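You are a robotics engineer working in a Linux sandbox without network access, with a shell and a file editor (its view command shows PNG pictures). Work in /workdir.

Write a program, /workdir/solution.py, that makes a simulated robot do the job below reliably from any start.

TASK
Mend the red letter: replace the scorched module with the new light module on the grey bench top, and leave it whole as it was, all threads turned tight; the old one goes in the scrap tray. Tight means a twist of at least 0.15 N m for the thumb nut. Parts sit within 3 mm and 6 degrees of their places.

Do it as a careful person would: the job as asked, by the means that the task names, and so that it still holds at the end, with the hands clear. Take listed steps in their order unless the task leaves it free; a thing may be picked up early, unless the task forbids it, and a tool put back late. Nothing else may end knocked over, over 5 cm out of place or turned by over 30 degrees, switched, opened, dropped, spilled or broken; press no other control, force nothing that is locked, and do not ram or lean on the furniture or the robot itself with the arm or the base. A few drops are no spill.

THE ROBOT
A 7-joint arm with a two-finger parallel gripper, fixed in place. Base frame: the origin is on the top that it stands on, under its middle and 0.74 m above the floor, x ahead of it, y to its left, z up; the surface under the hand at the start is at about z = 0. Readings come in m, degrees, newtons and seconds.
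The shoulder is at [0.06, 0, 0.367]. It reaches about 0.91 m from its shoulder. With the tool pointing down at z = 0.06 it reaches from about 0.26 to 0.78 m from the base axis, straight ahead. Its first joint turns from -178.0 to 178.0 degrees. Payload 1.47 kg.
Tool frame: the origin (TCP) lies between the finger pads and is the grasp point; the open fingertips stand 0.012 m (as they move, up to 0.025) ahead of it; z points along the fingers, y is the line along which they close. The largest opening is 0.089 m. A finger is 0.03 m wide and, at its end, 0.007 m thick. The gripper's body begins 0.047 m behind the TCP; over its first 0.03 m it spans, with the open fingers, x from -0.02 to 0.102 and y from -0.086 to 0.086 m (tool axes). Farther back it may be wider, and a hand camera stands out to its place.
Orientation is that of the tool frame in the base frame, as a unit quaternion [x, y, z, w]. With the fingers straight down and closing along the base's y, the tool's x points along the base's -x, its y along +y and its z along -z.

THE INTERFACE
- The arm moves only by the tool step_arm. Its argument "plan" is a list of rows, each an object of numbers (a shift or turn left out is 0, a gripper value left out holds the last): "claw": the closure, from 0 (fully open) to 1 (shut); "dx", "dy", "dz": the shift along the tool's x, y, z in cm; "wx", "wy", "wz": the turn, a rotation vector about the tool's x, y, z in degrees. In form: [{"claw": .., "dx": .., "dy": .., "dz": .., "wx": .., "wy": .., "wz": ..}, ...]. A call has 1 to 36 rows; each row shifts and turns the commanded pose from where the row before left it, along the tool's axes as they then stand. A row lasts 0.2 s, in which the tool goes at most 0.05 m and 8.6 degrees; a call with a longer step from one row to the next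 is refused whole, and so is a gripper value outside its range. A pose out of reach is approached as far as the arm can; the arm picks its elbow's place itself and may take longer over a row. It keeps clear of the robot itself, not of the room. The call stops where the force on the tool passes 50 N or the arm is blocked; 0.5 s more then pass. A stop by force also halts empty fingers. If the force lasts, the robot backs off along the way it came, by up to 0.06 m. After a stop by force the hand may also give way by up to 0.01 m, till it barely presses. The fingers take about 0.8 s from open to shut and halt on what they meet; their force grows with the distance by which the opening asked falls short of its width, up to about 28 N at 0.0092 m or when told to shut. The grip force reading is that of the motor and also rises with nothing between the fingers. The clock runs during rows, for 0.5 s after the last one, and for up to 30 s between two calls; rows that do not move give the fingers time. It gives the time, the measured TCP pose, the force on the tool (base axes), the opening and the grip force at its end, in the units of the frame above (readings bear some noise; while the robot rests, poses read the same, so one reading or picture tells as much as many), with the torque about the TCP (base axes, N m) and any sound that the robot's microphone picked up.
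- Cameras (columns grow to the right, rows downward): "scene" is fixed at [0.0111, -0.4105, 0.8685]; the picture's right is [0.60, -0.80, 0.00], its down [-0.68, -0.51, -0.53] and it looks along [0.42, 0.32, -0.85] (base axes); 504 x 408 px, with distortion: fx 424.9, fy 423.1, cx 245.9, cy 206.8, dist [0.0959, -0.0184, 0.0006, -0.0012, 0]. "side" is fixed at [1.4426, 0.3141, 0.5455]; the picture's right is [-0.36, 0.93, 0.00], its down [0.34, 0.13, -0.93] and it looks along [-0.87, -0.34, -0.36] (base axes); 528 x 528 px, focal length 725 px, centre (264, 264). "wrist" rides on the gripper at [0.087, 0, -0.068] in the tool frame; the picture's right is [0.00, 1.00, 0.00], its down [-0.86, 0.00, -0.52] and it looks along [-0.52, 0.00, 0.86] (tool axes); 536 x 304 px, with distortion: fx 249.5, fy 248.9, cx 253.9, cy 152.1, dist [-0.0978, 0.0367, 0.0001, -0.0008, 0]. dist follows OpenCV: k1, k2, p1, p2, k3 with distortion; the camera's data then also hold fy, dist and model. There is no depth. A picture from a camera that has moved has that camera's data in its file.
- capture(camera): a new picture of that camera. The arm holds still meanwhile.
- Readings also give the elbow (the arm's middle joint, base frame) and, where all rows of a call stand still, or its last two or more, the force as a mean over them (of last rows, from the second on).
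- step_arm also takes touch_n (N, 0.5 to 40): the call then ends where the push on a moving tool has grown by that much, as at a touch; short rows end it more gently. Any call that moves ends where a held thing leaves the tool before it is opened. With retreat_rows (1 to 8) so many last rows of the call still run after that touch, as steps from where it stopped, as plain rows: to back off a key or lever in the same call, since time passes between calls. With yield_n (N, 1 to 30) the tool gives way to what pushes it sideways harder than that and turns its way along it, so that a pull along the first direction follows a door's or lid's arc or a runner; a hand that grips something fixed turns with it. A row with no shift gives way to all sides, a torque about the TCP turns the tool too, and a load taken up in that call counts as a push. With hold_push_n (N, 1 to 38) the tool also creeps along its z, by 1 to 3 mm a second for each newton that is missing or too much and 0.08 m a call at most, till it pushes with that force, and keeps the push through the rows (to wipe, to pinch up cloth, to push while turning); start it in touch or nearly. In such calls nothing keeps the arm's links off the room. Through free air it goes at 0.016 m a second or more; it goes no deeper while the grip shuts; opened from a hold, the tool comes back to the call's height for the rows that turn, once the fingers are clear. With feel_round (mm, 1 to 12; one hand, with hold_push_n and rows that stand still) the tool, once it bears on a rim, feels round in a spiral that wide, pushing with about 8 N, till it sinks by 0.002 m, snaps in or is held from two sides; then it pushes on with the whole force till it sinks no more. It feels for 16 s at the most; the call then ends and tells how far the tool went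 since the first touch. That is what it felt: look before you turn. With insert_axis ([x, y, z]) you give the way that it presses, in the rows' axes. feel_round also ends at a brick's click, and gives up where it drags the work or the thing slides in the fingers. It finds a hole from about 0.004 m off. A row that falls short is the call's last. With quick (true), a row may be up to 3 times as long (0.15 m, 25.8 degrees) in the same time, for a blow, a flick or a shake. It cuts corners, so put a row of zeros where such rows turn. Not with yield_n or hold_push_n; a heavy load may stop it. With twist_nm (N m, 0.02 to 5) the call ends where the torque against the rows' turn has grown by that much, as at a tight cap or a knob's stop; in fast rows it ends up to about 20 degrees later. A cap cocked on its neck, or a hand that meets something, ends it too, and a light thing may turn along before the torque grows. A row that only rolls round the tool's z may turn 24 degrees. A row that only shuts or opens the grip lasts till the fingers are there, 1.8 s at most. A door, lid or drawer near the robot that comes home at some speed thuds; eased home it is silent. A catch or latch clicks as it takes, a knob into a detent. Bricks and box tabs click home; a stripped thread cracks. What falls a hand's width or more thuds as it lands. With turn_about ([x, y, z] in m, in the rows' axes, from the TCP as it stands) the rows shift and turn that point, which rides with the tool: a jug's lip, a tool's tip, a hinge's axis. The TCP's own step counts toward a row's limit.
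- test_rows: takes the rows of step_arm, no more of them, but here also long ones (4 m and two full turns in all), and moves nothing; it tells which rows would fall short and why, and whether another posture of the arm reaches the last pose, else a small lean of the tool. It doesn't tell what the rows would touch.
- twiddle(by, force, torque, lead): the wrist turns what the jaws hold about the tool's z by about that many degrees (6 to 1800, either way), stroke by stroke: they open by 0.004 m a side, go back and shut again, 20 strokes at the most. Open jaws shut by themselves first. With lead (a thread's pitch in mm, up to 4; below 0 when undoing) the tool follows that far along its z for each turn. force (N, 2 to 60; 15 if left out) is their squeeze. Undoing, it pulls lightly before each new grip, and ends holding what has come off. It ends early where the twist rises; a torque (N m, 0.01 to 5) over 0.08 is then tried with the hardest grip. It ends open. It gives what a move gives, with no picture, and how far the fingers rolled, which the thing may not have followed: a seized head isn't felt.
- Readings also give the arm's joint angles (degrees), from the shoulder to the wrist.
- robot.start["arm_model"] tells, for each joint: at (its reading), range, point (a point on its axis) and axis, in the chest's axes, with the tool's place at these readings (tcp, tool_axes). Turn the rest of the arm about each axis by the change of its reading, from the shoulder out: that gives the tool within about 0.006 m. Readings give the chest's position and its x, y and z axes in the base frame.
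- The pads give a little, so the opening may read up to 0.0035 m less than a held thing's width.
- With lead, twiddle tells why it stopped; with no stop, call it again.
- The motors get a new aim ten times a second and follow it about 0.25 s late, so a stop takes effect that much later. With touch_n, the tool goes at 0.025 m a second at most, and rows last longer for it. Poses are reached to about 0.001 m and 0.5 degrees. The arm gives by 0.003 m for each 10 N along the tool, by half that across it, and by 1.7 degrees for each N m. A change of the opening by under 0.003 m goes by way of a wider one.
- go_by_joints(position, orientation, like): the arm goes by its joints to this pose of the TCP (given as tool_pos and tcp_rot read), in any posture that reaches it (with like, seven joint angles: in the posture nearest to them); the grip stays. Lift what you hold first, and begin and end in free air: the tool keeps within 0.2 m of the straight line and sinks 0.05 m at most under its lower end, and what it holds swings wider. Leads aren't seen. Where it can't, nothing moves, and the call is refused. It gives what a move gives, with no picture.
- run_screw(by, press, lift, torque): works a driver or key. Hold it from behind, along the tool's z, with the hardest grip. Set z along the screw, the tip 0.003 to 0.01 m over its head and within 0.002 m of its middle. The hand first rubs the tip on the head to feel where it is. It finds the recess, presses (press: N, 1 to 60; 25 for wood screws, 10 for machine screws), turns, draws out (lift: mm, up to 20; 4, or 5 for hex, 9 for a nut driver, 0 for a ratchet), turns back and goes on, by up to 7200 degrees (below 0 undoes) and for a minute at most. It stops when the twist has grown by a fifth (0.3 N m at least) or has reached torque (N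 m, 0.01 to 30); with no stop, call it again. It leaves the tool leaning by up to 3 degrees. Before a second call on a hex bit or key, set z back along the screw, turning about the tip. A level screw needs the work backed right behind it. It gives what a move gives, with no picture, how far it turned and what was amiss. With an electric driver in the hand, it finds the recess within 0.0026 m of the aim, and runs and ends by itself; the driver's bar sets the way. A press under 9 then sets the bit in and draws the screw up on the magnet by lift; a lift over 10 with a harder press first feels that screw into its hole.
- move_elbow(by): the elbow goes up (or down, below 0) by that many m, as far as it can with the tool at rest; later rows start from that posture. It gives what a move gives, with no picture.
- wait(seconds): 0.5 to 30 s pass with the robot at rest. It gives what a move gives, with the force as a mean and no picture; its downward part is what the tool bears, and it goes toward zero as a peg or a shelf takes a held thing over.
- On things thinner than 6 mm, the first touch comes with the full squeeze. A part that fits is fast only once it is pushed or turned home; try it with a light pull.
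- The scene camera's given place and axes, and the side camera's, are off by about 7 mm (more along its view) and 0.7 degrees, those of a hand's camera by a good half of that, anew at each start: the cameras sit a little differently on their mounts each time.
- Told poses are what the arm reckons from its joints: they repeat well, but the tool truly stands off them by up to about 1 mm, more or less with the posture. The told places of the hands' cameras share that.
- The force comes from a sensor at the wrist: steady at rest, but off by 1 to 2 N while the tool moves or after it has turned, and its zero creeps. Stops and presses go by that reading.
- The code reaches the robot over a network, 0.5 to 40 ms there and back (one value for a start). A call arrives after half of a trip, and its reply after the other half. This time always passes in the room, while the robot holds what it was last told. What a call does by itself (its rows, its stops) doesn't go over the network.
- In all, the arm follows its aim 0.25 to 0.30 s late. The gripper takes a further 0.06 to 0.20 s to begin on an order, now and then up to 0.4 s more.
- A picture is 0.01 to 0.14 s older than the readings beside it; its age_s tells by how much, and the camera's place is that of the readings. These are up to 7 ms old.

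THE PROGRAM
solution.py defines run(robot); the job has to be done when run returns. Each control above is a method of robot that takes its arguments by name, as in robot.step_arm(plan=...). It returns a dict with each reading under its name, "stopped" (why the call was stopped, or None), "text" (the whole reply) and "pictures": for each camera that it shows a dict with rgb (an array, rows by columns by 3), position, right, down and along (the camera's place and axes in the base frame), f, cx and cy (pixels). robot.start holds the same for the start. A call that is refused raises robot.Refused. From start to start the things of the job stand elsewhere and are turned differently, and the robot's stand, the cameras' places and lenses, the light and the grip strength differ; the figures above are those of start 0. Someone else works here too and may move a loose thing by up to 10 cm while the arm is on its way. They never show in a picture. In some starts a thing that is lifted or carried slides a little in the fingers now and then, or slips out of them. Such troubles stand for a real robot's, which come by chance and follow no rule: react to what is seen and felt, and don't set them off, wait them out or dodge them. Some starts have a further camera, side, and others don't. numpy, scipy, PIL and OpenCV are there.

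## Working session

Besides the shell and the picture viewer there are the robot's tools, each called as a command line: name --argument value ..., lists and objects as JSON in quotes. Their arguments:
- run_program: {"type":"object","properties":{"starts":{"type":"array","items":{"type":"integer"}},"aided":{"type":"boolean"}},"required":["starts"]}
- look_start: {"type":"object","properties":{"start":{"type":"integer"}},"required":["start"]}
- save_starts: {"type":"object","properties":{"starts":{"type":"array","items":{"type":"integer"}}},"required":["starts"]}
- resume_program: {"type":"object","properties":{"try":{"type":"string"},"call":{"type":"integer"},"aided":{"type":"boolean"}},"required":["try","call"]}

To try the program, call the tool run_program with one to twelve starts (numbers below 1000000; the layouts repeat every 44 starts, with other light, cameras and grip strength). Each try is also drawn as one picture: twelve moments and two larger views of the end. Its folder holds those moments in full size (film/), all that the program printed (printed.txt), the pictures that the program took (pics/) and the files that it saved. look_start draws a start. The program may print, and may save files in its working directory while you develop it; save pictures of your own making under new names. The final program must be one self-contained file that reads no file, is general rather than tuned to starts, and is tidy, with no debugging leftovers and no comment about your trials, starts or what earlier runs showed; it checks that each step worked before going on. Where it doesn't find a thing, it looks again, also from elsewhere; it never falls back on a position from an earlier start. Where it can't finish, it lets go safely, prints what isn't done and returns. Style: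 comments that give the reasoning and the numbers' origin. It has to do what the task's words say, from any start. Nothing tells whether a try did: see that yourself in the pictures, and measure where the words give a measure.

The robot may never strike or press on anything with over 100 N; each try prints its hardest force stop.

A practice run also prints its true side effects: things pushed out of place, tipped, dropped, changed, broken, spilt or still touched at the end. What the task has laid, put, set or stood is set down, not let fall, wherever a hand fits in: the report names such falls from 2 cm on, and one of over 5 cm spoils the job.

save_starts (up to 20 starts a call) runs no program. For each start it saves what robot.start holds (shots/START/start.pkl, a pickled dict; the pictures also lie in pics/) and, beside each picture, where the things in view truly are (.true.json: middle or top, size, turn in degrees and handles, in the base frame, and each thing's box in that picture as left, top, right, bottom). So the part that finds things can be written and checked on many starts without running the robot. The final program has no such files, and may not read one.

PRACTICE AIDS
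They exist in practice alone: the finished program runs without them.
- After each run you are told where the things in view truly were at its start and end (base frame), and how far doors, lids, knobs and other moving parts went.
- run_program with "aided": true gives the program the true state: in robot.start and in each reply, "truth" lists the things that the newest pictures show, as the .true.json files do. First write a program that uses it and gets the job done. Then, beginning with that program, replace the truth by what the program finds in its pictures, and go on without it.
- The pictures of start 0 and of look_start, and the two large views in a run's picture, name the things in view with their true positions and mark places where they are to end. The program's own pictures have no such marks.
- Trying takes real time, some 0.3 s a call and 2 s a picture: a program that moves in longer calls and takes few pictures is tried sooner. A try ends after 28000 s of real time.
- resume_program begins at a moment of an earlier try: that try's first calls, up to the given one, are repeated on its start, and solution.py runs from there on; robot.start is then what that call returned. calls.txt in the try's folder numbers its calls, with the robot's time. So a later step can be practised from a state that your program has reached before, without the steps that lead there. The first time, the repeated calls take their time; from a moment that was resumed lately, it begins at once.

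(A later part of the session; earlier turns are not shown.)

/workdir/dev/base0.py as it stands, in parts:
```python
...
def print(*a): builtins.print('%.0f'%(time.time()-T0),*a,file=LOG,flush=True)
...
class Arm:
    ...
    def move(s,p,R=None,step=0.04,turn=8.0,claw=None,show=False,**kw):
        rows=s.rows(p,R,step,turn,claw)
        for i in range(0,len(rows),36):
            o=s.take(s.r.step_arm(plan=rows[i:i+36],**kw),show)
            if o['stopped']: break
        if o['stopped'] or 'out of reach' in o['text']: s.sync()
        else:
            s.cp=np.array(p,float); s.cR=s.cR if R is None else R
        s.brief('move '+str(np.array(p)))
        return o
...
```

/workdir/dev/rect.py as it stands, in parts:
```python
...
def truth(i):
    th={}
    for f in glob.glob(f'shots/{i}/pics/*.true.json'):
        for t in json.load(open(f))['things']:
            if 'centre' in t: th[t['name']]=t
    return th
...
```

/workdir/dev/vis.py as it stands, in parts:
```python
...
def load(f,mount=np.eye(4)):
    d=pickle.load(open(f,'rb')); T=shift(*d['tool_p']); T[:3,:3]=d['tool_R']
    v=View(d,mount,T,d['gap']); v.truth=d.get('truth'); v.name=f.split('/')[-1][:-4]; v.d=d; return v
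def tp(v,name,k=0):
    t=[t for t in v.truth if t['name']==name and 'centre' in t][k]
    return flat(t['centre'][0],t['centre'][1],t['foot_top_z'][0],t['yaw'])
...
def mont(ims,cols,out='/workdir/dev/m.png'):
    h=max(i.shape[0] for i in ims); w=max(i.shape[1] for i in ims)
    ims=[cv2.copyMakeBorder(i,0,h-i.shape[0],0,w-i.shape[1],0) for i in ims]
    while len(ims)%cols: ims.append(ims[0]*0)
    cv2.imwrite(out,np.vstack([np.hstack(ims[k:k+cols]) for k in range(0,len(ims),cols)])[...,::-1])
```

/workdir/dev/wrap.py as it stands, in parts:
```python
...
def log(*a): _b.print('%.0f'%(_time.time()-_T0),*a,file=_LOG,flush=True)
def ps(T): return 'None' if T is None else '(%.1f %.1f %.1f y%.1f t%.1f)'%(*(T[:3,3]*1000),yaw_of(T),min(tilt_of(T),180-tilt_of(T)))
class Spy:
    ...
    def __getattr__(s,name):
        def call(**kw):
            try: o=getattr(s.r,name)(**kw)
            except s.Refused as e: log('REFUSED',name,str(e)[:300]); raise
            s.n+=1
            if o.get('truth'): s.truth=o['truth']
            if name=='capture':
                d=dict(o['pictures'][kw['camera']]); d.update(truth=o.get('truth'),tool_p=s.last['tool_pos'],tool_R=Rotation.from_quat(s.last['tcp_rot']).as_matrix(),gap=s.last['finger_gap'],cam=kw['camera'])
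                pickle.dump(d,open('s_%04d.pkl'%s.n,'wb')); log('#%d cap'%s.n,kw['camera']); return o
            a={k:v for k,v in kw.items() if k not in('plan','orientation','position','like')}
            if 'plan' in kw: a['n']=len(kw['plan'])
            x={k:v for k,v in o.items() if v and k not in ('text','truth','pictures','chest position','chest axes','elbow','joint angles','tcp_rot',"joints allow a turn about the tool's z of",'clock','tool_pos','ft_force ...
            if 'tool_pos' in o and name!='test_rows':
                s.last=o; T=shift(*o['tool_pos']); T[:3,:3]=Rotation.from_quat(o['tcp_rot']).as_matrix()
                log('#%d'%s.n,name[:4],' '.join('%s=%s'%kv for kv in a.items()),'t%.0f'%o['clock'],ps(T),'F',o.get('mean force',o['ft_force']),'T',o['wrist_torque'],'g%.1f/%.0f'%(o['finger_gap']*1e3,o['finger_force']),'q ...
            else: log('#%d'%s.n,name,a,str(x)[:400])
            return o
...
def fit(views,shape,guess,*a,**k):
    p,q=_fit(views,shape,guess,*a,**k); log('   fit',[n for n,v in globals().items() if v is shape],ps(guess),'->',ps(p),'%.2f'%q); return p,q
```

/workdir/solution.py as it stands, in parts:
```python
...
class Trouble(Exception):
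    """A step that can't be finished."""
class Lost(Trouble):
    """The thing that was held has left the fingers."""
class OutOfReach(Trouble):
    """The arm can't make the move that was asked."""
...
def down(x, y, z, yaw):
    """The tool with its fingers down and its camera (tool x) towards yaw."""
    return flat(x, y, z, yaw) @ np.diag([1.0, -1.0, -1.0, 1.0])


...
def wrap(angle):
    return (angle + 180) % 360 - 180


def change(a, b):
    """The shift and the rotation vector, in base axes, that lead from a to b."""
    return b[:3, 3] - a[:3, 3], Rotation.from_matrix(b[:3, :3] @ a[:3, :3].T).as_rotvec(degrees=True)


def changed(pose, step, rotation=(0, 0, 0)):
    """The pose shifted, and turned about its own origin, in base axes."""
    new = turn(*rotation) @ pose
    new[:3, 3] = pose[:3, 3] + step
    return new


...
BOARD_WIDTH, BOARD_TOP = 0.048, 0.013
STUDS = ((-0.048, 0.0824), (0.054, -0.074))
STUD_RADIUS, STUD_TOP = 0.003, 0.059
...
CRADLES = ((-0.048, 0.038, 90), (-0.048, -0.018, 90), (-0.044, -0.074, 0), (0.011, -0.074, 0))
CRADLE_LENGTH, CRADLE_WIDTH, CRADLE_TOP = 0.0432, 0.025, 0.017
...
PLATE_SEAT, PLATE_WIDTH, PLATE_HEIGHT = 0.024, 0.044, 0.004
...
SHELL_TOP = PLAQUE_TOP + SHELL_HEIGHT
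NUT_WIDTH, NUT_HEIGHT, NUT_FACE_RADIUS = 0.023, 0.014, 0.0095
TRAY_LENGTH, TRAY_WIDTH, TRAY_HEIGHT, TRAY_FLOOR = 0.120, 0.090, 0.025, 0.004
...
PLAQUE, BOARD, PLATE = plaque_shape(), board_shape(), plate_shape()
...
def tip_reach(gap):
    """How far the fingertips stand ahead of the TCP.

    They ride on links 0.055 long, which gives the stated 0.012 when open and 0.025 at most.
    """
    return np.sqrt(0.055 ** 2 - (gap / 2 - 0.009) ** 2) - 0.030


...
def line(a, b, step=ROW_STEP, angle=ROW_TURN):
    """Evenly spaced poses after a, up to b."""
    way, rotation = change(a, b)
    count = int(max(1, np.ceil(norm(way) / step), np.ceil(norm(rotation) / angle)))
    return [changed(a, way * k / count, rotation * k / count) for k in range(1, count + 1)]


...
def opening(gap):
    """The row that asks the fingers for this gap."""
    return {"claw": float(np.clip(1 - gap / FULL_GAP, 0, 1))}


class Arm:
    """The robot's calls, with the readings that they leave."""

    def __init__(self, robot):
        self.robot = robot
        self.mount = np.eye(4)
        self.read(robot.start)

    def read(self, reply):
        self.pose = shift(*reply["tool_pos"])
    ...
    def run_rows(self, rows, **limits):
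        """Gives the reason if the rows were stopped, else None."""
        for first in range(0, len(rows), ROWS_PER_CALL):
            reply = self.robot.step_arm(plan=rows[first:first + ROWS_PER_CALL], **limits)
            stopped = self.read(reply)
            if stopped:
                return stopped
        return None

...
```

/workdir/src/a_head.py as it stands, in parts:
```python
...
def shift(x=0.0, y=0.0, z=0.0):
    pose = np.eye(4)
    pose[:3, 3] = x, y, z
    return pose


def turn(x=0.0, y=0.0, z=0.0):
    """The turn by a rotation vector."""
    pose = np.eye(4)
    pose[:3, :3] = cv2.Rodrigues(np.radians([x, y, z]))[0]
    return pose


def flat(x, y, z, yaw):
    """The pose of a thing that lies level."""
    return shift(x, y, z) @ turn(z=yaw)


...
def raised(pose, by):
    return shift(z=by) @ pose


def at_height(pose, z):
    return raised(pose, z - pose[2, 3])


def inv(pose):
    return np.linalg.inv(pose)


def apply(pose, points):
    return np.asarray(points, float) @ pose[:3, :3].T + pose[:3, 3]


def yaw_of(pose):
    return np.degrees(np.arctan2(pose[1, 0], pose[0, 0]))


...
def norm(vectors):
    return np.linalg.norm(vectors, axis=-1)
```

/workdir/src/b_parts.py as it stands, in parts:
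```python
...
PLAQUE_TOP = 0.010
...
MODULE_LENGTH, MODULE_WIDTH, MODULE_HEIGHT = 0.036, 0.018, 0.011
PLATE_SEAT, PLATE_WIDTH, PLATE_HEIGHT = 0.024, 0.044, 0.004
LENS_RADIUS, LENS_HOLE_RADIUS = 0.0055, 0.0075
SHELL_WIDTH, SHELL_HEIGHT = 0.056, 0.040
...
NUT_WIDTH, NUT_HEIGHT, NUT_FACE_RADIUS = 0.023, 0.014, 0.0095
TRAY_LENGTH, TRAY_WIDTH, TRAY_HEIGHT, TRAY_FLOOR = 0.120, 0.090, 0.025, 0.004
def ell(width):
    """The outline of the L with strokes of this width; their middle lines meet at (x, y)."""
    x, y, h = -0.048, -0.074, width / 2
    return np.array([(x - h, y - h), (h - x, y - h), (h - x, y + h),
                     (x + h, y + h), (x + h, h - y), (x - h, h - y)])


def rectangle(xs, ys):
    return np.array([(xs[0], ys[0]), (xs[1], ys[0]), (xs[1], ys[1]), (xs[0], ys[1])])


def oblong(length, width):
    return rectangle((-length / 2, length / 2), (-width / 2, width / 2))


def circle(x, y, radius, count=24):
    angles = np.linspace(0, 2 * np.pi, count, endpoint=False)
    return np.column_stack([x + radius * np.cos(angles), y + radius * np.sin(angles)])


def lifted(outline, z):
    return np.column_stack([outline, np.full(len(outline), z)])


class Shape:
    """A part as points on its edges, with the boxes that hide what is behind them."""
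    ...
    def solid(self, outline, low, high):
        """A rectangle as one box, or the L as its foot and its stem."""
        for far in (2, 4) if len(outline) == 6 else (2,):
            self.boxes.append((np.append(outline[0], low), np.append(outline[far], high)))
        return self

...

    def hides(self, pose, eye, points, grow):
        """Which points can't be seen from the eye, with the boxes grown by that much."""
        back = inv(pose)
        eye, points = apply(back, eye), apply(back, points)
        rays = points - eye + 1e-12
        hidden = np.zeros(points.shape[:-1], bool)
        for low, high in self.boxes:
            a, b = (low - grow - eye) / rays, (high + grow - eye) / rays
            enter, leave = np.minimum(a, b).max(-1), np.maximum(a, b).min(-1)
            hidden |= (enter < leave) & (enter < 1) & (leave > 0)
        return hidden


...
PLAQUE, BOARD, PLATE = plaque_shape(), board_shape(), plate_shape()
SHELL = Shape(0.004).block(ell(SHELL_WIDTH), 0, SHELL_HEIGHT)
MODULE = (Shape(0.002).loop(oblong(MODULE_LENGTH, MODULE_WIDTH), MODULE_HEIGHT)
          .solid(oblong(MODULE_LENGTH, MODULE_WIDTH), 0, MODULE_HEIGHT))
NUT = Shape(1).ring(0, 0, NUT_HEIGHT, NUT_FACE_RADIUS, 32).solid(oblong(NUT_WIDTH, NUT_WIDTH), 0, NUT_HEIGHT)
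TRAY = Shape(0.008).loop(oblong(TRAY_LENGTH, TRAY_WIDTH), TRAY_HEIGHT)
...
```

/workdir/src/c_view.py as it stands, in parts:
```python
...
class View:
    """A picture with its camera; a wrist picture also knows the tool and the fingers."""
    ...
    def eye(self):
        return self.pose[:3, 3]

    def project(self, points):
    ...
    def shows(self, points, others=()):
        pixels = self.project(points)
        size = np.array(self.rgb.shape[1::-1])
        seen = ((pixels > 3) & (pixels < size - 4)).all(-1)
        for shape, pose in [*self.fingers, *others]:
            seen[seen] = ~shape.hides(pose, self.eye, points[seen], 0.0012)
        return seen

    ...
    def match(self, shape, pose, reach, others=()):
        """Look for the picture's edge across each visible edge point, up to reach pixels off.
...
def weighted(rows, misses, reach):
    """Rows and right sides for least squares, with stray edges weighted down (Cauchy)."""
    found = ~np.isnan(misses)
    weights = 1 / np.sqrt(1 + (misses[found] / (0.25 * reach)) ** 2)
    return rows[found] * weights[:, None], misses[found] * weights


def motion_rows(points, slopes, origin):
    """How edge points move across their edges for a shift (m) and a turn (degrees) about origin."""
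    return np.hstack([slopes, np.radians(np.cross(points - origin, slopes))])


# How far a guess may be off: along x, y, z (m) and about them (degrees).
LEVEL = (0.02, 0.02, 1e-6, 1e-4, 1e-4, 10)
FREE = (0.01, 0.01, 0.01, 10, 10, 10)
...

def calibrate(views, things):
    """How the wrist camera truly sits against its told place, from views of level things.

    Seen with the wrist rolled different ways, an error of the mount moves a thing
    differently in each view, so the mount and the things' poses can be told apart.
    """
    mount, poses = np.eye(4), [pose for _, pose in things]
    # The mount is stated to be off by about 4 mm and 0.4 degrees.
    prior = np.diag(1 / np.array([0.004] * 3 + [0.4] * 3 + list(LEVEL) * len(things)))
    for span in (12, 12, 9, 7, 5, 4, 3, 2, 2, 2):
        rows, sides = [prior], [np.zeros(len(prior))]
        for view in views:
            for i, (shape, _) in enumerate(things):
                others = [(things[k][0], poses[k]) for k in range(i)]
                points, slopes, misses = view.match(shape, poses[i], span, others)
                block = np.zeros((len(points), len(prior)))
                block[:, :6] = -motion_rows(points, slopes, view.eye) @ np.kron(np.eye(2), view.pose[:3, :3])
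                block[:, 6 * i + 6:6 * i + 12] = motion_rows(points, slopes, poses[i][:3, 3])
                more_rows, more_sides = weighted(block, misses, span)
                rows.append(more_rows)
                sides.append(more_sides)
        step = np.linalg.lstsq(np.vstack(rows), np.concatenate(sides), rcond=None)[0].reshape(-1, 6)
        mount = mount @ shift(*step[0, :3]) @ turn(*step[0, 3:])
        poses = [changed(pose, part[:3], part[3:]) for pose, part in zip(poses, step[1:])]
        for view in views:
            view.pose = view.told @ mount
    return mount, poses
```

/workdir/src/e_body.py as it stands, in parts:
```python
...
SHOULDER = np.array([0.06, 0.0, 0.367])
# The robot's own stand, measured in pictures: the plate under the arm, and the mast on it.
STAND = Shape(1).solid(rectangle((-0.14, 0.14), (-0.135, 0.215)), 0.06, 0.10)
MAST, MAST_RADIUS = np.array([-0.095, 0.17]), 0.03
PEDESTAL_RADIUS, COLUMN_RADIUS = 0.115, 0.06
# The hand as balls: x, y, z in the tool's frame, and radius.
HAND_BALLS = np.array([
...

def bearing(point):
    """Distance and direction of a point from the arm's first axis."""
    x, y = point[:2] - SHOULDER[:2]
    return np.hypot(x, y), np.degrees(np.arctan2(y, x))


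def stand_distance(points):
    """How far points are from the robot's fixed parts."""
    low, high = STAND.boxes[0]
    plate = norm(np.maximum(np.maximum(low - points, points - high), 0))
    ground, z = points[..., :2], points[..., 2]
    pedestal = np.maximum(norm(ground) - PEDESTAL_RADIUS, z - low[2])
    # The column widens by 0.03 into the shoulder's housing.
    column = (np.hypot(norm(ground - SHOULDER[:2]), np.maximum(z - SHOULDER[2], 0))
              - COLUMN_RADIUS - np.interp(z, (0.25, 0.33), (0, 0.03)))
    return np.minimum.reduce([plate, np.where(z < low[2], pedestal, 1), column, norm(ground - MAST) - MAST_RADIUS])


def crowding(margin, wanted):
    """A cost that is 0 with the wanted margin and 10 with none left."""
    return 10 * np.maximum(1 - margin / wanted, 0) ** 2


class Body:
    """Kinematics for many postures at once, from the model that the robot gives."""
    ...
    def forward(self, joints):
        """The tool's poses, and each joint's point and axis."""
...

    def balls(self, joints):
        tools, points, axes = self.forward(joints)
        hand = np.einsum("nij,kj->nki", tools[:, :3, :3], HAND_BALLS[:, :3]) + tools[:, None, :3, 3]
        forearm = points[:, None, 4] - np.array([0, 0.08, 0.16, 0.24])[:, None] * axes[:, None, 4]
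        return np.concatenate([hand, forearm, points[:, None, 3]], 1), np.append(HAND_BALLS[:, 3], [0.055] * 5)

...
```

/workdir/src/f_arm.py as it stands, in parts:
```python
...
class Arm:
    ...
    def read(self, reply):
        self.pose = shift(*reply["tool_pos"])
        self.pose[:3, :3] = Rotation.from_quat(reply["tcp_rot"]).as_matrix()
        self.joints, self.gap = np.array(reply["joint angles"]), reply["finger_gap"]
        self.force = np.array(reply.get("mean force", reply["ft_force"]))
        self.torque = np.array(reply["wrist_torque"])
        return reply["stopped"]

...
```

```bash
cd /workdir && cat > src/d_search.py <<'E'
# ---------------------------------------------------------------- finding things by colour
# Each measure runs from 0 (no) to 1 (yes) and is a ratio, so that shade doesn't change it.

def redness(rgb):
    """The shell reads 0.55, and about 0.2 where a lamp is mirrored in it."""
    r, g, b = np.moveaxis(rgb, -1, 0)
    return np.interp((r - 2 * g + b) / (r + g + b + 30), (0.03, 0.3), (0, 1))


def yellowness(rgb):
    """Tray, brass and lens read 0.3 to 0.45; the bench under a warm lamp up to 0.06."""
    r, g, b = np.moveaxis(rgb, -1, 0)
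    return np.interp((1.4 * g - 0.4 * r - b) / (g + b + 20), (0.1, 0.25), (0, 1))


def relief(rgb):
    """The brightness against that of the surroundings, as a logarithm."""
    grey = np.clip(rgb.mean(-1), 0, 255).astype(np.uint8)
    return np.log((grey + 5.0) / (cv2.medianBlur(grey, 45) + 5.0))


def paleness(rgb):
    return np.interp(relief(rgb), (0.03, 0.25), (0, 1))


def darkness(rgb):
    return np.interp(-relief(rgb), (0.1, 0.4), (0, 1))


class Part:
    """A kind of thing: its edges, and the marks by which it is found from above.

    A mark is a measure that is high inside one outline and low from there out to a second.
    The marks lie at the given height on the part, which looks the same after a turn by period.
    """

    def __init__(self, name, shape, height, period, cell, marks):
        self.name, self.shape, self.height = name, shape, height
        self.period, self.cell, self.marks = period, cell, marks
        self.radius = max(norm(outer).max() for _, _, outer in marks)

    def stencil(self, outline, yaw):
        half = int(self.radius / self.cell) + 1
        corners = apply(turn(z=yaw), lifted(outline, 0))[:, :2] / self.cell + half + 0.5
        fine = cv2.fillPoly(np.zeros((8 * half + 4,) * 2, np.float32), [np.int32(4 * corners)], 1)
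        return cv2.resize(fine, None, fx=0.25, fy=0.25, interpolation=cv2.INTER_AREA)

    def search(self, view, centre, half, count=4):
        """The likeliest (score, pose) within half of the centre, for a part that lies at its height."""
        points = level_grid(centre, half, self.cell, centre[2] + self.height)
        colours, seen = view.colours(view.project(points)), view.shows(points)
        evidence = [np.float32(measure(colours) * seen) for measure, _, _ in self.marks]
        yaws = np.arange(0, self.period, np.degrees(1.5 * self.cell / self.radius))
        scores = np.ones((len(yaws), *seen.shape), np.float32)
        for score, yaw in zip(scores, yaws):
            for image, (_, inner, outer) in zip(evidence, self.marks):
                inside = self.stencil(inner, yaw)
                around = np.maximum(self.stencil(outer, yaw) - inside, 0)
                kernel = inside / inside.sum() - around / around.sum()
                np.minimum(score, cv2.filter2D(image, -1, kernel, borderType=cv2.BORDER_REPLICATE), out=score)
        best, found = scores.max(0), []
        while len(found) < count and best.max() > 0.25:
            at = np.unravel_index(best.argmax(), best.shape)
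            found.append((best[at], flat(*points[at][:2], centre[2], yaws[scores[:, at[0], at[1]].argmax()])))
            best[norm(points - points[at]) < self.radius] = 0
        return found


def level_grid(centre, half, cell, z):
    steps = cell * np.arange(-int(half / cell), int(half / cell) + 1)
    x, y = np.meshgrid(centre[0] + steps, centre[1] + steps)
    return np.stack([x, y, np.full_like(x, z)], -1)


MODULE_OUTLINE, MODULE_SURROUND = oblong(MODULE_LENGTH, MODULE_WIDTH), oblong(0.05, 0.032)
RED_SHELL = Part("red shell", SHELL, SHELL_HEIGHT, 360, 0.005, [(redness, ell(SHELL_WIDTH), ell(0.12))])
REFLECTOR = Part("reflector plate", PLATE, PLATE_HEIGHT, 360, 0.005, [(paleness, ell(PLATE_WIDTH), ell(0.06))])
NEW_MODULE = Part("new module", MODULE, MODULE_HEIGHT, 180, 0.002,
                  [(paleness, MODULE_OUTLINE, MODULE_SURROUND),
                   (yellowness, circle(0, 0, LENS_RADIUS), MODULE_SURROUND)])
OLD_MODULE = Part("scorched module", MODULE, MODULE_HEIGHT, 180, 0.002, [(darkness, MODULE_OUTLINE, MODULE_SURROUND)])
THUMB_NUT = Part("thumb nut", NUT, NUT_HEIGHT, 1, 0.001,
                 [(yellowness, circle(0, 0, NUT_FACE_RADIUS), circle(0, 0, 0.022))])
SCRAP_TRAY = Part("scrap tray", TRAY, TRAY_HEIGHT / 2, 180, 0.005,
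                  [(yellowness, oblong(TRAY_LENGTH, TRAY_WIDTH), oblong(0.17, 0.14))])


E
cat > dev/q4.py <<'E'
exec(open('/workdir/dev/vis.py').read())
sys.path.insert(0,'dev'); from rect import truth
for i in range(44):
    s=pickle.load(open(f'shots/{i}/start.pkl','rb')); T=truth(i); line='%2d '%i
    for part,name,z in ((RED_SHELL,'letter shell',0.01),(NEW_MODULE,'light module',0),(SCRAP_TRAY,'scrap tray',0)):
        c=T['letter shell']['centre']
        for cam,p in s['pictures'].items():
            T0=shift(*s['tool_pos']); T0[:3,:3]=Rotation.from_quat(s['tcp_rot']).as_matrix()
            v=View(p,np.eye(4),T0,0.088) if cam=='wrist' else View(p)
            t=time.time(); f=part.search(v,np.array([0.3,0,z]) if part is RED_SHELL else np.array([c[0],c[1],0]),0.7 if part is RED_SHELL else 0.5,2); t=time.time()-t
            line+=cam[:2]+':'
            for sc,P in f:
                ok=name in T and norm(P[:2,3]-T[name]['centre'][:2])<0.06 and abs((yaw_of(P)-T[name]['yaw']+part.period/2)%part.period-part.period/2)<25
                line+='%d%s'%(sc*100,' ' if ok else 'X ')
        line+='| '
    print(line,flush=True)
E
time python dev/q4.py
```

```text
 0 sc:75 wr:si:59 38X | sc:47X 45X wr:si:44 | sc:88 wr:83 si:77 | 
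 1 sc:65 38X wr:71 si:77 25X | sc:40 wr:si:73 57X | sc:82 wr:84 si:87 | 
 2 sc:66 34X wr:si:71 | sc:75 wr:si:66 39X | sc:82 wr:91 si:82 | 
 3 sc:66 37X wr:26X si:86 25X | sc:48 wr:29X si:70 68X | sc:82 wr:87 si:89 | 
 4 sc:69 wr:si:67 37X | sc:42X 34 wr:si:| sc:87 wr:87 si:82 | 
 5 sc:69 38X wr:26X si:86 27X | sc:36X wr:si:66 65X | sc:86 wr:86 si:89 | 
 6 sc:63 35X wr:si:73 | sc:46X wr:si:63 54X | sc:80 wr:92 si:80 | 
 7 sc:71 33X wr:81 35X si:84 | sc:wr:76 55X si:71 55X | sc:89X wr:43X si:90X | 
 8 sc:69 36X wr:79 33X si:74 | sc:wr:63 34X si:58X 46 | sc:87 wr:86 si:89 | 
 9 sc:76 34X wr:86 30X si:77 30X | sc:61 wr:68 29X si:39X 35X | sc:86 wr:84 si:35X | 
10 sc:78 26X wr:si:80 25X | sc:59 46X wr:si:45X 41 | sc:87 wr:85 si:88 | 
11 sc:71 36X wr:70 si:83 27X | sc:35 wr:27X si:70 56X | sc:85X wr:si:91X | 
12 sc:72 32X wr:69 si:75 26X | sc:wr:51X 33X si:72 48X | sc:89X wr:76X si:84X | 
13 sc:68 36X wr:59 25X si:77 | sc:33 wr:31X 25X si:59 54X | sc:82 wr:87 si:89 | 
14 sc:75 34X wr:71 34X si:76 | sc:47X wr:35X 34X si:61 38X | sc:87 wr:75 si:88 | 
15 sc:74 35X wr:79 31X si:49 | sc:25X wr:49X si:45X 43X | sc:87X wr:82X si:92X | 
16 sc:62 39X wr:si:68 | sc:28X wr:si:65 | sc:87 wr:86 si:90 | 
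17 sc:75 25X wr:si:78 | sc:69 46X wr:si:71 48X | sc:82 wr:89 si:89 | 
18 sc:70 33X wr:68 26X si:74 | sc:69 wr:68 49X si:72 48X | sc:83 wr:32X si:88 | 
19 sc:79 26X wr:si:77 | sc:48 46X wr:si:56X 34 | sc:90 wr:90 si:92 | 
20 sc:70 37X wr:si:74 31X | sc:36 wr:si:71 31X | sc:85X wr:si:79X | 
21 sc:74 36X wr:si:73 | sc:35X wr:si:61 48X | sc:87 wr:88 si:83 | 
22 sc:77 29X wr:si:73 | sc:53 wr:si:76 49X | sc:90 wr:84 si:87 | 
23 sc:63 39X wr:72 27X si:77 27X | sc:29X wr:47X 43X si:70 54X | sc:78X wr:53X si:86X | 
24 sc:62X 38X wr:si:71 | sc:wr:si:44X 25X | sc:83 wr:88 si:88 | 
25 sc:72 37X wr:55 si:75 27X | sc:50 wr:47X 32X si:74 40X | sc:83 wr:88 si:85 | 
26 sc:73 36X wr:45X si:83 28X | sc:49X wr:73 49X si:65 63X | sc:86X wr:si:89X | 
27 sc:70 36X wr:49 si:54 | sc:62 wr:71 si:67 60X | sc:88 wr:90 si:91 | 
28 sc:67 35X wr:47 si:85 28X | sc:28X 27X wr:27X si:60 | sc:86X wr:30X si:91X | 
29 sc:67 36X wr:55 36X si:72 | sc:25 wr:69 42X si:49X 41 | sc:85X wr:30X si:88X | 
30 sc:75 33X wr:57 25X si:77 25X | sc:36 wr:44X 28X si:72 38X | sc:88 wr:88 si:86 | 
31 sc:74 34X wr:62 si:68 36X | sc:31 wr:59X 31X si:| sc:92X wr:78X si:89X | 
32 sc:67 25X wr:si:55X 39X | sc:57 53X wr:si:66 | sc:80 wr:85 si:78 | 
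33 sc:66 39X wr:si:67 | sc:wr:si:50X 44X | sc:88 wr:78 si:91 | 
34 sc:68 wr:79 si:76 27X | sc:47X wr:58 si:68 55X | sc:86X wr:si:90X | 
35 sc:70 34X wr:40X si:76 26X | sc:36 wr:55X 35X si:75 31X | sc:86 wr:79 si:81 | 
36 sc:72X 35X wr:75 38X si:34 25X | sc:62 wr:50X 30X si:51X 48X | sc:89X wr:69X si:90X | 
37 sc:71 37X wr:41X si:73 30X | sc:37X wr:25X si:30X | sc:86X wr:si:82X | 
38 sc:70 36X wr:70 si:74 | sc:42 wr:45X si:61 43X | sc:88X wr:si:87X | 
39 sc:73 35X wr:26X si:80 | sc:wr:41X si:75 45X | sc:87 wr:88 si:86 | 
40 sc:64 27X wr:31X si:76 27X | sc:wr:si:60 25X | sc:84 wr:86 si:86 | 
41 sc:76 26X wr:si:78 | sc:69 44X wr:si:69 60X | sc:86 wr:91 si:87 | 
42 sc:62 36X wr:78 si:86 26X | sc:65 wr:53X 41 si:62X 56 | sc:86 wr:90 si:89 | 
43 sc:58 40X wr:53 si:78 | sc:wr:47 35X si:60X 40X | sc:74X wr:69X si:85X | 
real	2m53.624s
user	2m52.496s
sys	0m1.565s
```

```bash
cd /workdir && python - <<'E'
s=open('src/b_parts.py').read()
s=s.replace('''    def hides(self, pose, eye, points, grow):''','''    def distance(self, pose, points):
        """How far points are from the boxes; below 0 inside one."""
        points = apply(inv(pose), points)
        beyond = [np.maximum(low - points, points - high) for low, high in self.boxes]
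        return np.min([norm(np.maximum(b, 0)) + np.minimum(b.max(-1), 0) for b in beyond], axis=0)

    def hides(self, pose, eye, points, grow):''')
open('src/b_parts.py','w').write(s)
s=open('src/e_body.py').read()
s=s.replace('''    low, high = STAND.boxes[0]
    plate = norm(np.maximum(np.maximum(low - points, points - high), 0))
    ground, z = points[..., :2], points[..., 2]
    pedestal = np.maximum(norm(ground) - PEDESTAL_RADIUS, z - low[2])
''','''    ground, z = points[..., :2], points[..., 2]
    pedestal = np.maximum(norm(ground) - PEDESTAL_RADIUS, z - STAND_LOW)
''').replace('''    return np.minimum.reduce([plate, np.where(z < low[2], pedestal, 1), column, norm(ground - MAST) - MAST_RADIUS])''','''    return np.min([STAND.distance(np.eye(4), points), pedestal, column, norm(ground - MAST) - MAST_RADIUS], axis=0)''').replace('''STAND = Shape(1).solid(rectangle((-0.14, 0.14), (-0.135, 0.215)), 0.06, 0.10)''','''STAND_LOW, STAND_TOP = 0.06, 0.10
STAND = Shape(1).solid(rectangle((-0.14, 0.14), (-0.135, 0.215)), STAND_LOW, STAND_TOP)''')
open('src/e_body.py','w').write(s)
E
cat > src/e_room.py <<'E'
# ---------------------------------------------------------------- the bench

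def plain_patches(view):
    """Number the patches of a picture that are grey and have no edge in them; the rest is 0."""
    logs = np.log(cv2.GaussianBlur(view.rgb, (0, 0), 1.0) + 10)
    slopes = [cv2.Sobel(logs.mean(-1), -1, *order) / 8 for order in ((1, 0), (0, 1))]
    # Shadows change by under 2 % a pixel, the edge of the leaflet's paper by 5 % or more.
    plain = (np.hypot(*slopes) < 0.022) & (np.ptp(logs, axis=-1) < 0.35)
    plain = cv2.morphologyEx(np.uint8(plain), cv2.MORPH_OPEN, disc(3))
    return cv2.connectedComponents(plain, connectivity=4)[1]


def disc(radius):
    return cv2.getStructuringElement(cv2.MORPH_ELLIPSE, (2 * int(radius) + 1,) * 2)


class Bench:
    """A map round the letter: where the bench is bare, and where tall things may stand."""

    HALF, CELL = 0.7, 0.005
    # The one tall thing is the leaflet, which leans back from its foot at this slope.
    TALL, SLOPE = 0.27, np.radians(62)

    def __init__(self, views, letter):
        self.points = level_grid(letter[:3, 3], self.HALF, self.CELL, 0)
        beside = PLAQUE.distance(letter, self.points)
        bare = np.zeros(beside.shape, bool)
        for view in views:
            # The bench is that plain patch which borders on the plaque.
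            seen = view.shows(self.points, [(SHELL, raised(letter, PLAQUE_TOP)), (PLAQUE, letter)])
            columns, rows = np.int32(view.project(self.points[seen]) + 0.5).T
            patches = plain_patches(view)[rows, columns]
            border = patches[(beside[seen] > 0.01) & (beside[seen] < 0.025)]
            bare[seen] |= np.isin(patches, [k for k in np.unique(border) if k and np.mean(border == k) > 0.12])
        under_stand = STAND.distance(shift(z=-STAND_LOW), self.points)
        self.elbow_room = self.depth(bare & (under_stand > 0))
        # The letter and the stand are known; gaps no wider than the tray hide only low things.
        low = np.uint8(bare | (beside < 0.015) | (under_stand < 0.06))
        low = cv2.morphologyEx(low, cv2.MORPH_CLOSE, disc(0.07 / self.CELL)) > 0
        self.inside_tall = self.depth(~low) - self.depth(low)

    def depth(self, region):
        return cv2.distanceTransform(np.uint8(region), cv2.DIST_L2, 5) * self.CELL

    def at(self, chart, points):
        cells = np.int32((points[..., :2] - self.points[0, 0, :2]) / self.CELL + 0.5).clip(0, len(chart) - 1)
        return chart[cells[..., 1], cells[..., 0]]

    def distance(self, points):
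        """About how far points are from the tall things."""
        z, inside = points[..., 2], self.at(self.inside_tall, points)
        return np.maximum(z * np.cos(self.SLOPE) - inside * np.sin(self.SLOPE), z - self.TALL)


E
cat > dev/q5.py <<'E'
exec(open('/workdir/dev/vis.py').read())
def benchpic(vs,L,truth=None):
    b=Bench(vs,L); im=np.zeros((*b.points.shape[:2],3),np.float32)
    for v in vs[::-1]:
        s=v.shows(b.points); im[s]=v.colours(v.project(b.points))[s]
    im[b.elbow_room>0]*=(0.8,1.15,0.8); im[(b.inside_tall>0)&(b.inside_tall<0.006)]=(255,0,255)
    for t in truth or []:
        if t['name']=='leaflet':
            P=apply(flat(*t['centre'][:2],0,t['yaw']),lifted(oblong(*t['size'][:2]),0))
            cv2.polylines(im,[np.int32((P[:,:2]-b.points[0,0,:2])/b.CELL+.5)],True,(0,255,255),1)
    return im.clip(0,255).astype(np.uint8)[::-1].copy(),b
if __name__=='__main__':
  ims=[]
  for D in ('runs/011_start18','runs/011_start14','runs/011_start42'):
    M=pickle.load(open(D+'/mount.pkl','rb'))
    vs=[load(f,M) for f in sorted(glob.glob(D+'/s_*.pkl'))]
    t=time.time(); im,b=benchpic(vs[:3],at_height(tp(vs[0],'letter shell'),0),vs[0].truth); print(time.time()-t)
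    ims.append(cv2.resize(im,None,fx=2,fy=2,interpolation=0))
  mont(ims,3)
E
python dev/q5.py
```

```text
0.3612825870513916
0.3201899528503418
0.28119540214538574
```

View /workdir/dev/m.png

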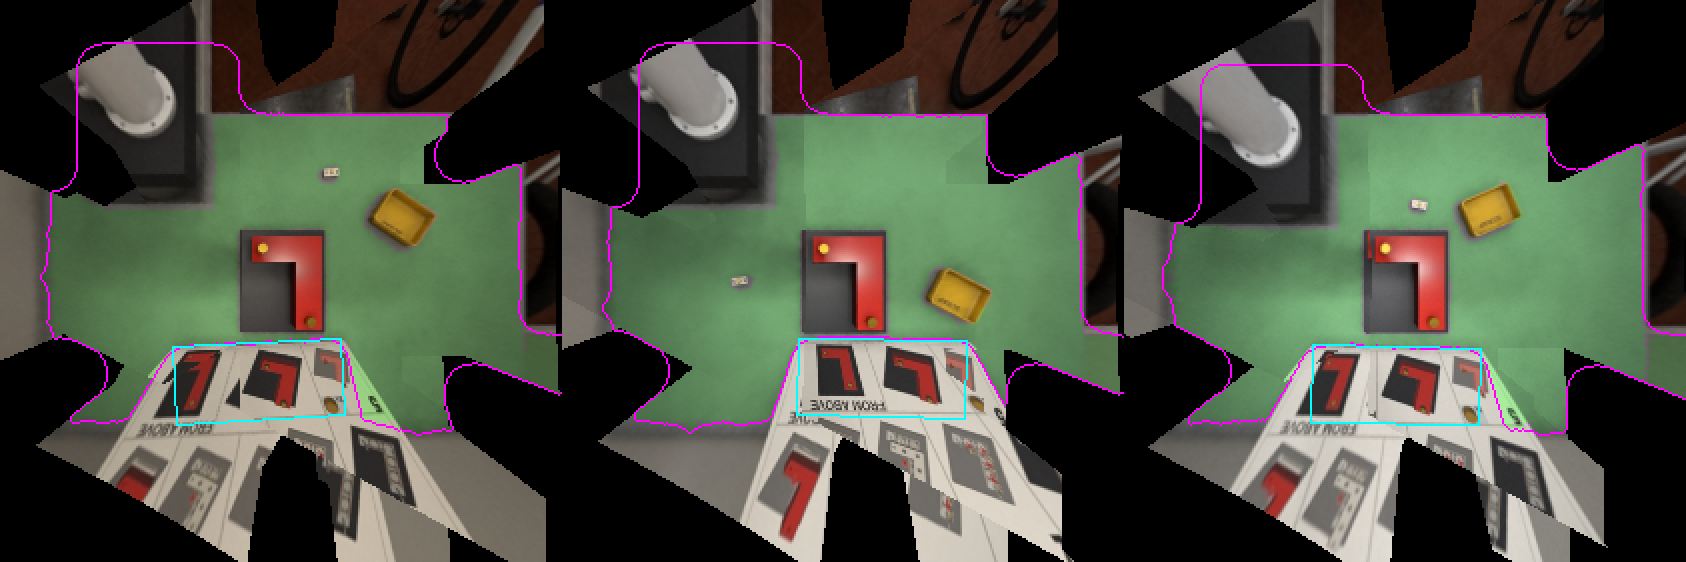

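```bash
cd /workdir && python - <<'E'
s=open('src/e_body.py').read()
a=s.index('# The hand as balls'); b=s.index('def bearing')
s=s[:a]+'''

def hand_balls(gap):
    """The hand as balls: x, y, z in the tool's frame, and radius."""
    finger, knuckle = gap / 2 + 0.010, 0.037 + gap / 3
    return np.array([
        (0, gap / 2, 0.010, 0.016), (0, -gap / 2, 0.010, 0.016),        # fingertips
        (0, finger, -0.015, 0.018), (0, -finger, -0.015, 0.018),
        (0, knuckle, -0.055, 0.020), (0, -knuckle, -0.055, 0.020),
        (0, 0.020, -0.100, 0.038), (0, -0.020, -0.100, 0.038),          # housing
        (0, 0, -0.170, 0.042), (0, 0, -0.245, 0.045),                   # flange and wrist
        (0.088, 0, -0.080, 0.027), (-0.050, 0, -0.100, 0.027)])         # camera, and the box opposite


'''+s[b:]
a=s.index('    def balls(self')
s=s[:a]+'''    def strain(self, joints, hand, room):
        """How near each posture comes to a joint's end, to the stand or to things in the room."""
        tools, points, axes = self.forward(joints)
        elbow = points[:, 3]
        forearm = points[:, None, 4] - np.array([0, 0.08, 0.16, 0.24])[:, None] * axes[:, None, 4]
        middles = np.einsum("nij,kj->nki", tools[:, :3, :3], hand[:, :3]) + tools[:, None, :3, 3]
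        middles, radii = np.concatenate([middles, forearm, elbow[:, None]], 1), np.append(hand[:, 3], [0.055] * 5)
        spare = np.minimum(joints - self.limits[:, 0], self.limits[:, 1] - joints).min(1)
        # Walls may stand unseen behind the robot, so the elbow shouldn't stick out backwards.
        ahead = tools[:, :2, 3] - SHOULDER[:2]
        back = -np.sum((elbow[:, :2] - SHOULDER[:2]) * ahead, 1) / norm(ahead)
        return np.max([crowding(spare, 10), crowding((stand_distance(middles) - radii).min(1), 0.03),
                       crowding((room(middles) - radii).min(1) + 0.005, 0.03), crowding(0.25 - back, 0.08),
                       crowding(elbow[:, 2] - 0.3, 0.22)], axis=0)

    def trace(self, joints, paths, hand, room):
        """Follow a path from each posture: the worst and the mean strain on the way."""
        worst, mean = np.zeros(len(paths)), np.zeros(len(paths))
        joints, lengths = np.array(joints), np.array([len(path) for path in paths])
        for k in range(lengths.max()):
            alive = np.flatnonzero((k < lengths) & (worst < 30))
            if len(alive):
                joints[alive], error = self.follow(joints[alive], np.array([paths[i][k] for i in alive]), 4)
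                strain = self.strain(joints[alive], hand, room) + 100 * (error > 0.002)
                worst[alive] = np.maximum(worst[alive], strain)
                mean[alive] += strain / lengths[alive]
        return worst, mean, joints


'''
open('src/e_body.py','w').write(s)

s=open('src/c_view.py').read()
a=s.index('def calibrate')
s=s[:a]+'''def calibrate(views, things, mount):
    """How the wrist camera truly sits against its told place, from views of level things.

    Seen from other places and with the wrist rolled other ways, an error of the mount moves
    a thing differently in each view, so the mount and the things' poses can be told apart.
    """
    poses = [pose for _, pose in things]
    # The mount is stated to be off by about 4 mm and 0.4 degrees.
    prior = np.diag(1 / np.array([0.004] * 3 + [0.4] * 3 + list(LEVEL) * len(things)))
    for span in (9, 9, 7, 5, 4, 3, 2, 2, 2):
        rows, sides = [prior], [prior[:, :6] @ np.concatenate(change(mount, np.eye(4)))]
        for view in views:
            for i, (shape, _) in enumerate(things):
                others = [(things[k][0], poses[k]) for k in range(i)]
                points, slopes, misses = view.match(shape, poses[i], span, others)
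                block = np.zeros((len(points), len(prior)))
                block[:, :6] = -motion_rows(points, slopes, view.eye) @ np.kron(np.eye(2), view.pose[:3, :3])
                block[:, 6 * i + 6:6 * i + 12] = motion_rows(points, slopes, poses[i][:3, 3])
                more_rows, more_sides = weighted(block, misses, span)
                rows.append(more_rows)
                sides.append(more_sides)
        step = np.linalg.lstsq(np.vstack(rows), np.concatenate(sides), rcond=None)[0].reshape(-1, 6)
        mount = mount @ shift(*step[0, :3]) @ turn(*step[0, 3:])
        poses = [changed(pose, part[:3], part[3:]) for pose, part in zip(poses, step[1:])]
        for view in views:
            view.pose = view.told @ mount
    return mount, poses


'''
open('src/c_view.py','w').write(s)
E
cat > src/f_arm.py <<'E'
# ---------------------------------------------------------------- moving

# Just under what a row may do, and what a call may hold.
ROW_STEP, ROW_TURN, ROW_ROLL, ROWS_PER_CALL = 0.04, 8.0, 23.0, 36
FULL_GAP = 0.0887
# The arm follows its aim late: after two more rows it stands within 0.1 mm of where it stays.
SETTLE = [{"dz": 0.0}] * 2
# With the TCP this high, the fingers and what they hold pass 0.01 above the letter.
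TRAVEL_HEIGHT = 0.105
# Strains up to the first figure leave ample room; beyond the second a move isn't made.
EASY, TOO_TIGHT = 1.0, 9.0


def line(a, b, step=ROW_STEP, angle=ROW_TURN):
    """Evenly spaced poses after a, up to b."""
    way, rotation = change(a, b)
    count = int(max(1, np.ceil(norm(way) / step), np.ceil(norm(rotation) / angle)))
    return [changed(a, way * k / count, rotation * k / count) for k in range(1, count + 1)]


def through(poses, step=ROW_STEP, angle=ROW_TURN):
    return [pose for a, b in zip(poses, poses[1:]) for pose in line(a, b, step, angle)]


def at_least(pose, z):
    return at_height(pose, max(z, pose[2, 3]))


def crossings(a, b, last_joint):
    """Ways from a to b: straight, round the arm's axis, or in a wider bow; rolling either way."""
    (near, first), (far, second) = bearing(a[:3, 3]), bearing(b[:3, 3])
    leans = [change(down(0, 0, 0, yaw_of(pose)), pose)[1] for pose in (a, b)]
    short = wrap(yaw_of(b) - yaw_of(a))
    length = norm(b[:3, 3] - a[:3, 3])
    for roll in (short, short - np.copysign(360, short)):
        # The last joint takes up nearly all of a roll, and ends at 175 degrees.
        if abs(last_joint + second - first - roll) > 230:
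            continue
        for round_share, bow in ((0, 0), (1, 0), (1, 0.4 * min(length, 0.2))) if length > 0.05 else ((0, 0),):
            count = int(max((1 + round_share) * length / ROW_STEP,
                            (abs(roll) + norm(leans[1] - leans[0])) / ROW_TURN)) + 1
            path = []
            for t in np.arange(1, count + 1) / count:
                radius = near + t * (far - near) + bow * np.sin(np.pi * t)
                angle = np.radians(first + t * (second - first))
                point = a[:3, 3] + t * (b[:3, 3] - a[:3, 3])
                point[:2] += round_share * (SHOULDER[:2] + radius * np.array([np.cos(angle), np.sin(angle)]) - point[:2])
                path.append(changed(down(*point, yaw_of(a) + t * roll), 0, leans[0] + t * (leans[1] - leans[0])))
            yield path


def rows_along(path):
    rows = []
    for a, b in zip(path, path[1:]):
        step, rotation = change(np.eye(4), inv(a) @ b)
        rows.append(dict(zip(("dx", "dy", "dz", "wx", "wy", "wz"), map(float, (*step * 100, *rotation)))))
    return rows


def opening(gap):
    """The row that asks the fingers for this gap."""
    return {"claw": float(np.clip(1 - gap / FULL_GAP, 0, 1))}


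class Arm:
    """The robot's calls, with the readings that they leave."""

    def __init__(self, robot):
        self.robot, self.body = robot, Body(robot.start)
        self.mount = np.eye(4)
        # Balls in the tool's frame for what is held, and the distance of points from the room.
        self.load = np.zeros((0, 4))
        self.room = lambda points: points[..., 2] - Bench.TALL
        self.read(robot.start)

    def read(self, reply):
        self.pose = shift(*reply["tool_pos"])
        self.pose[:3, :3] = Rotation.from_quat(reply["tcp_rot"]).as_matrix()
        self.joints, self.gap = np.array(reply["joint angles"]), reply["finger_gap"]
        self.force = np.array(reply.get("mean force", reply["ft_force"]))
        self.torque = np.array(reply["wrist_torque"])
        return reply["stopped"]

    def run_rows(self, rows, **limits):
        """Gives the reason if the rows were stopped, else None."""
        for first in range(0, len(rows), ROWS_PER_CALL):
            reply = self.robot.step_arm(plan=rows[first:first + ROWS_PER_CALL], **limits)
            stopped = self.read(reply)
            if stopped:
                return stopped
            if "out of reach" in reply["text"]:
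                raise OutOfReach("the arm fell short of a pose")
        return None

    def follow(self, path):
        stopped = self.run_rows(rows_along([self.pose, *path]) + SETTLE)
        if stopped:
            raise Trouble(f"the arm was stopped ({stopped})")

    def move(self, *goals, step=ROW_STEP):
        """Go in straight lines through free air."""
        self.follow(through([self.pose, *goals], step))

    def move_exactly(self, goal):
        """The arm goes in steps of 1 mm and 0.5 degrees: correct until the nearest step is reached."""
        for _ in range(4):
            self.move(goal)
            step, rotation = change(self.pose, goal)
            if np.abs(step[:2]).max() < 0.0005 and abs(rotation[2]) < 0.3:
                break

    def feel(self, goal, force, step=0.002):
        """Go slowly to the goal, or until the push has grown by that force; tells whether it did."""
        return bool(self.run_rows(rows_along([self.pose, *line(self.pose, goal, step)]), touch_n=force))

    def open_to(self, gap):
        self.run_rows([opening(gap)])

    def look(self, camera="wrist"):
        picture = self.robot.capture(camera=camera)["pictures"][camera]
        return View(picture, self.mount, self.pose, self.gap) if camera == "wrist" else View(picture)

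    def plan_rows(self, options, hand):
        """The best way by rows: (cost, worst strain, option, path)."""
        start = at_least(self.pose, TRAVEL_HEIGHT)
        ways = []
        for index, (poses, _) in enumerate(options):
            end, work = at_least(poses[0], TRAVEL_HEIGHT), through(poses, 0.02, 15)
            for across in crossings(start, end, self.joints[6]):
                ways.append((index, line(self.pose, start) + across + line(end, poses[0]), work))
        if not ways:
            return np.inf, np.inf, 0, []
        worst, mean, _ = self.body.trace([self.joints] * len(ways), [path + work for _, path, work in ways],
                                         hand, self.room)
        costs = worst + mean + [options[index][1] + 0.01 * len(path) for index, path, _ in ways]
        best = costs.argmin()
        return costs[best], worst[best], *ways[best][:2]

    def plan_joints(self, options, hand, height):
        """The best change of posture at that height: (cost, worst strain, option, height, posture)."""
        rise = line(self.pose, at_least(self.pose, height))
        rising, _, risen = self.body.trace([self.joints], [rise], hand, self.room)
        ends = np.array([at_least(poses[0], height) for poses, _ in options])
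        postures = self.body.postures(ends)
        indices = np.repeat(np.arange(len(options)), postures.shape[1])
        postures = postures.reshape(-1, 7)
        paths = [through([end, *poses], 0.02, 15) for end, (poses, _) in zip(ends, options)]
        worst, mean, _ = self.body.trace(postures, [paths[i] for i in indices], hand, self.room)
        worst = np.maximum(worst, rising)
        for t in np.linspace(0, 1, 16):
            worst = np.maximum(worst, self.body.strain(
                risen + t * (postures - risen), hand,
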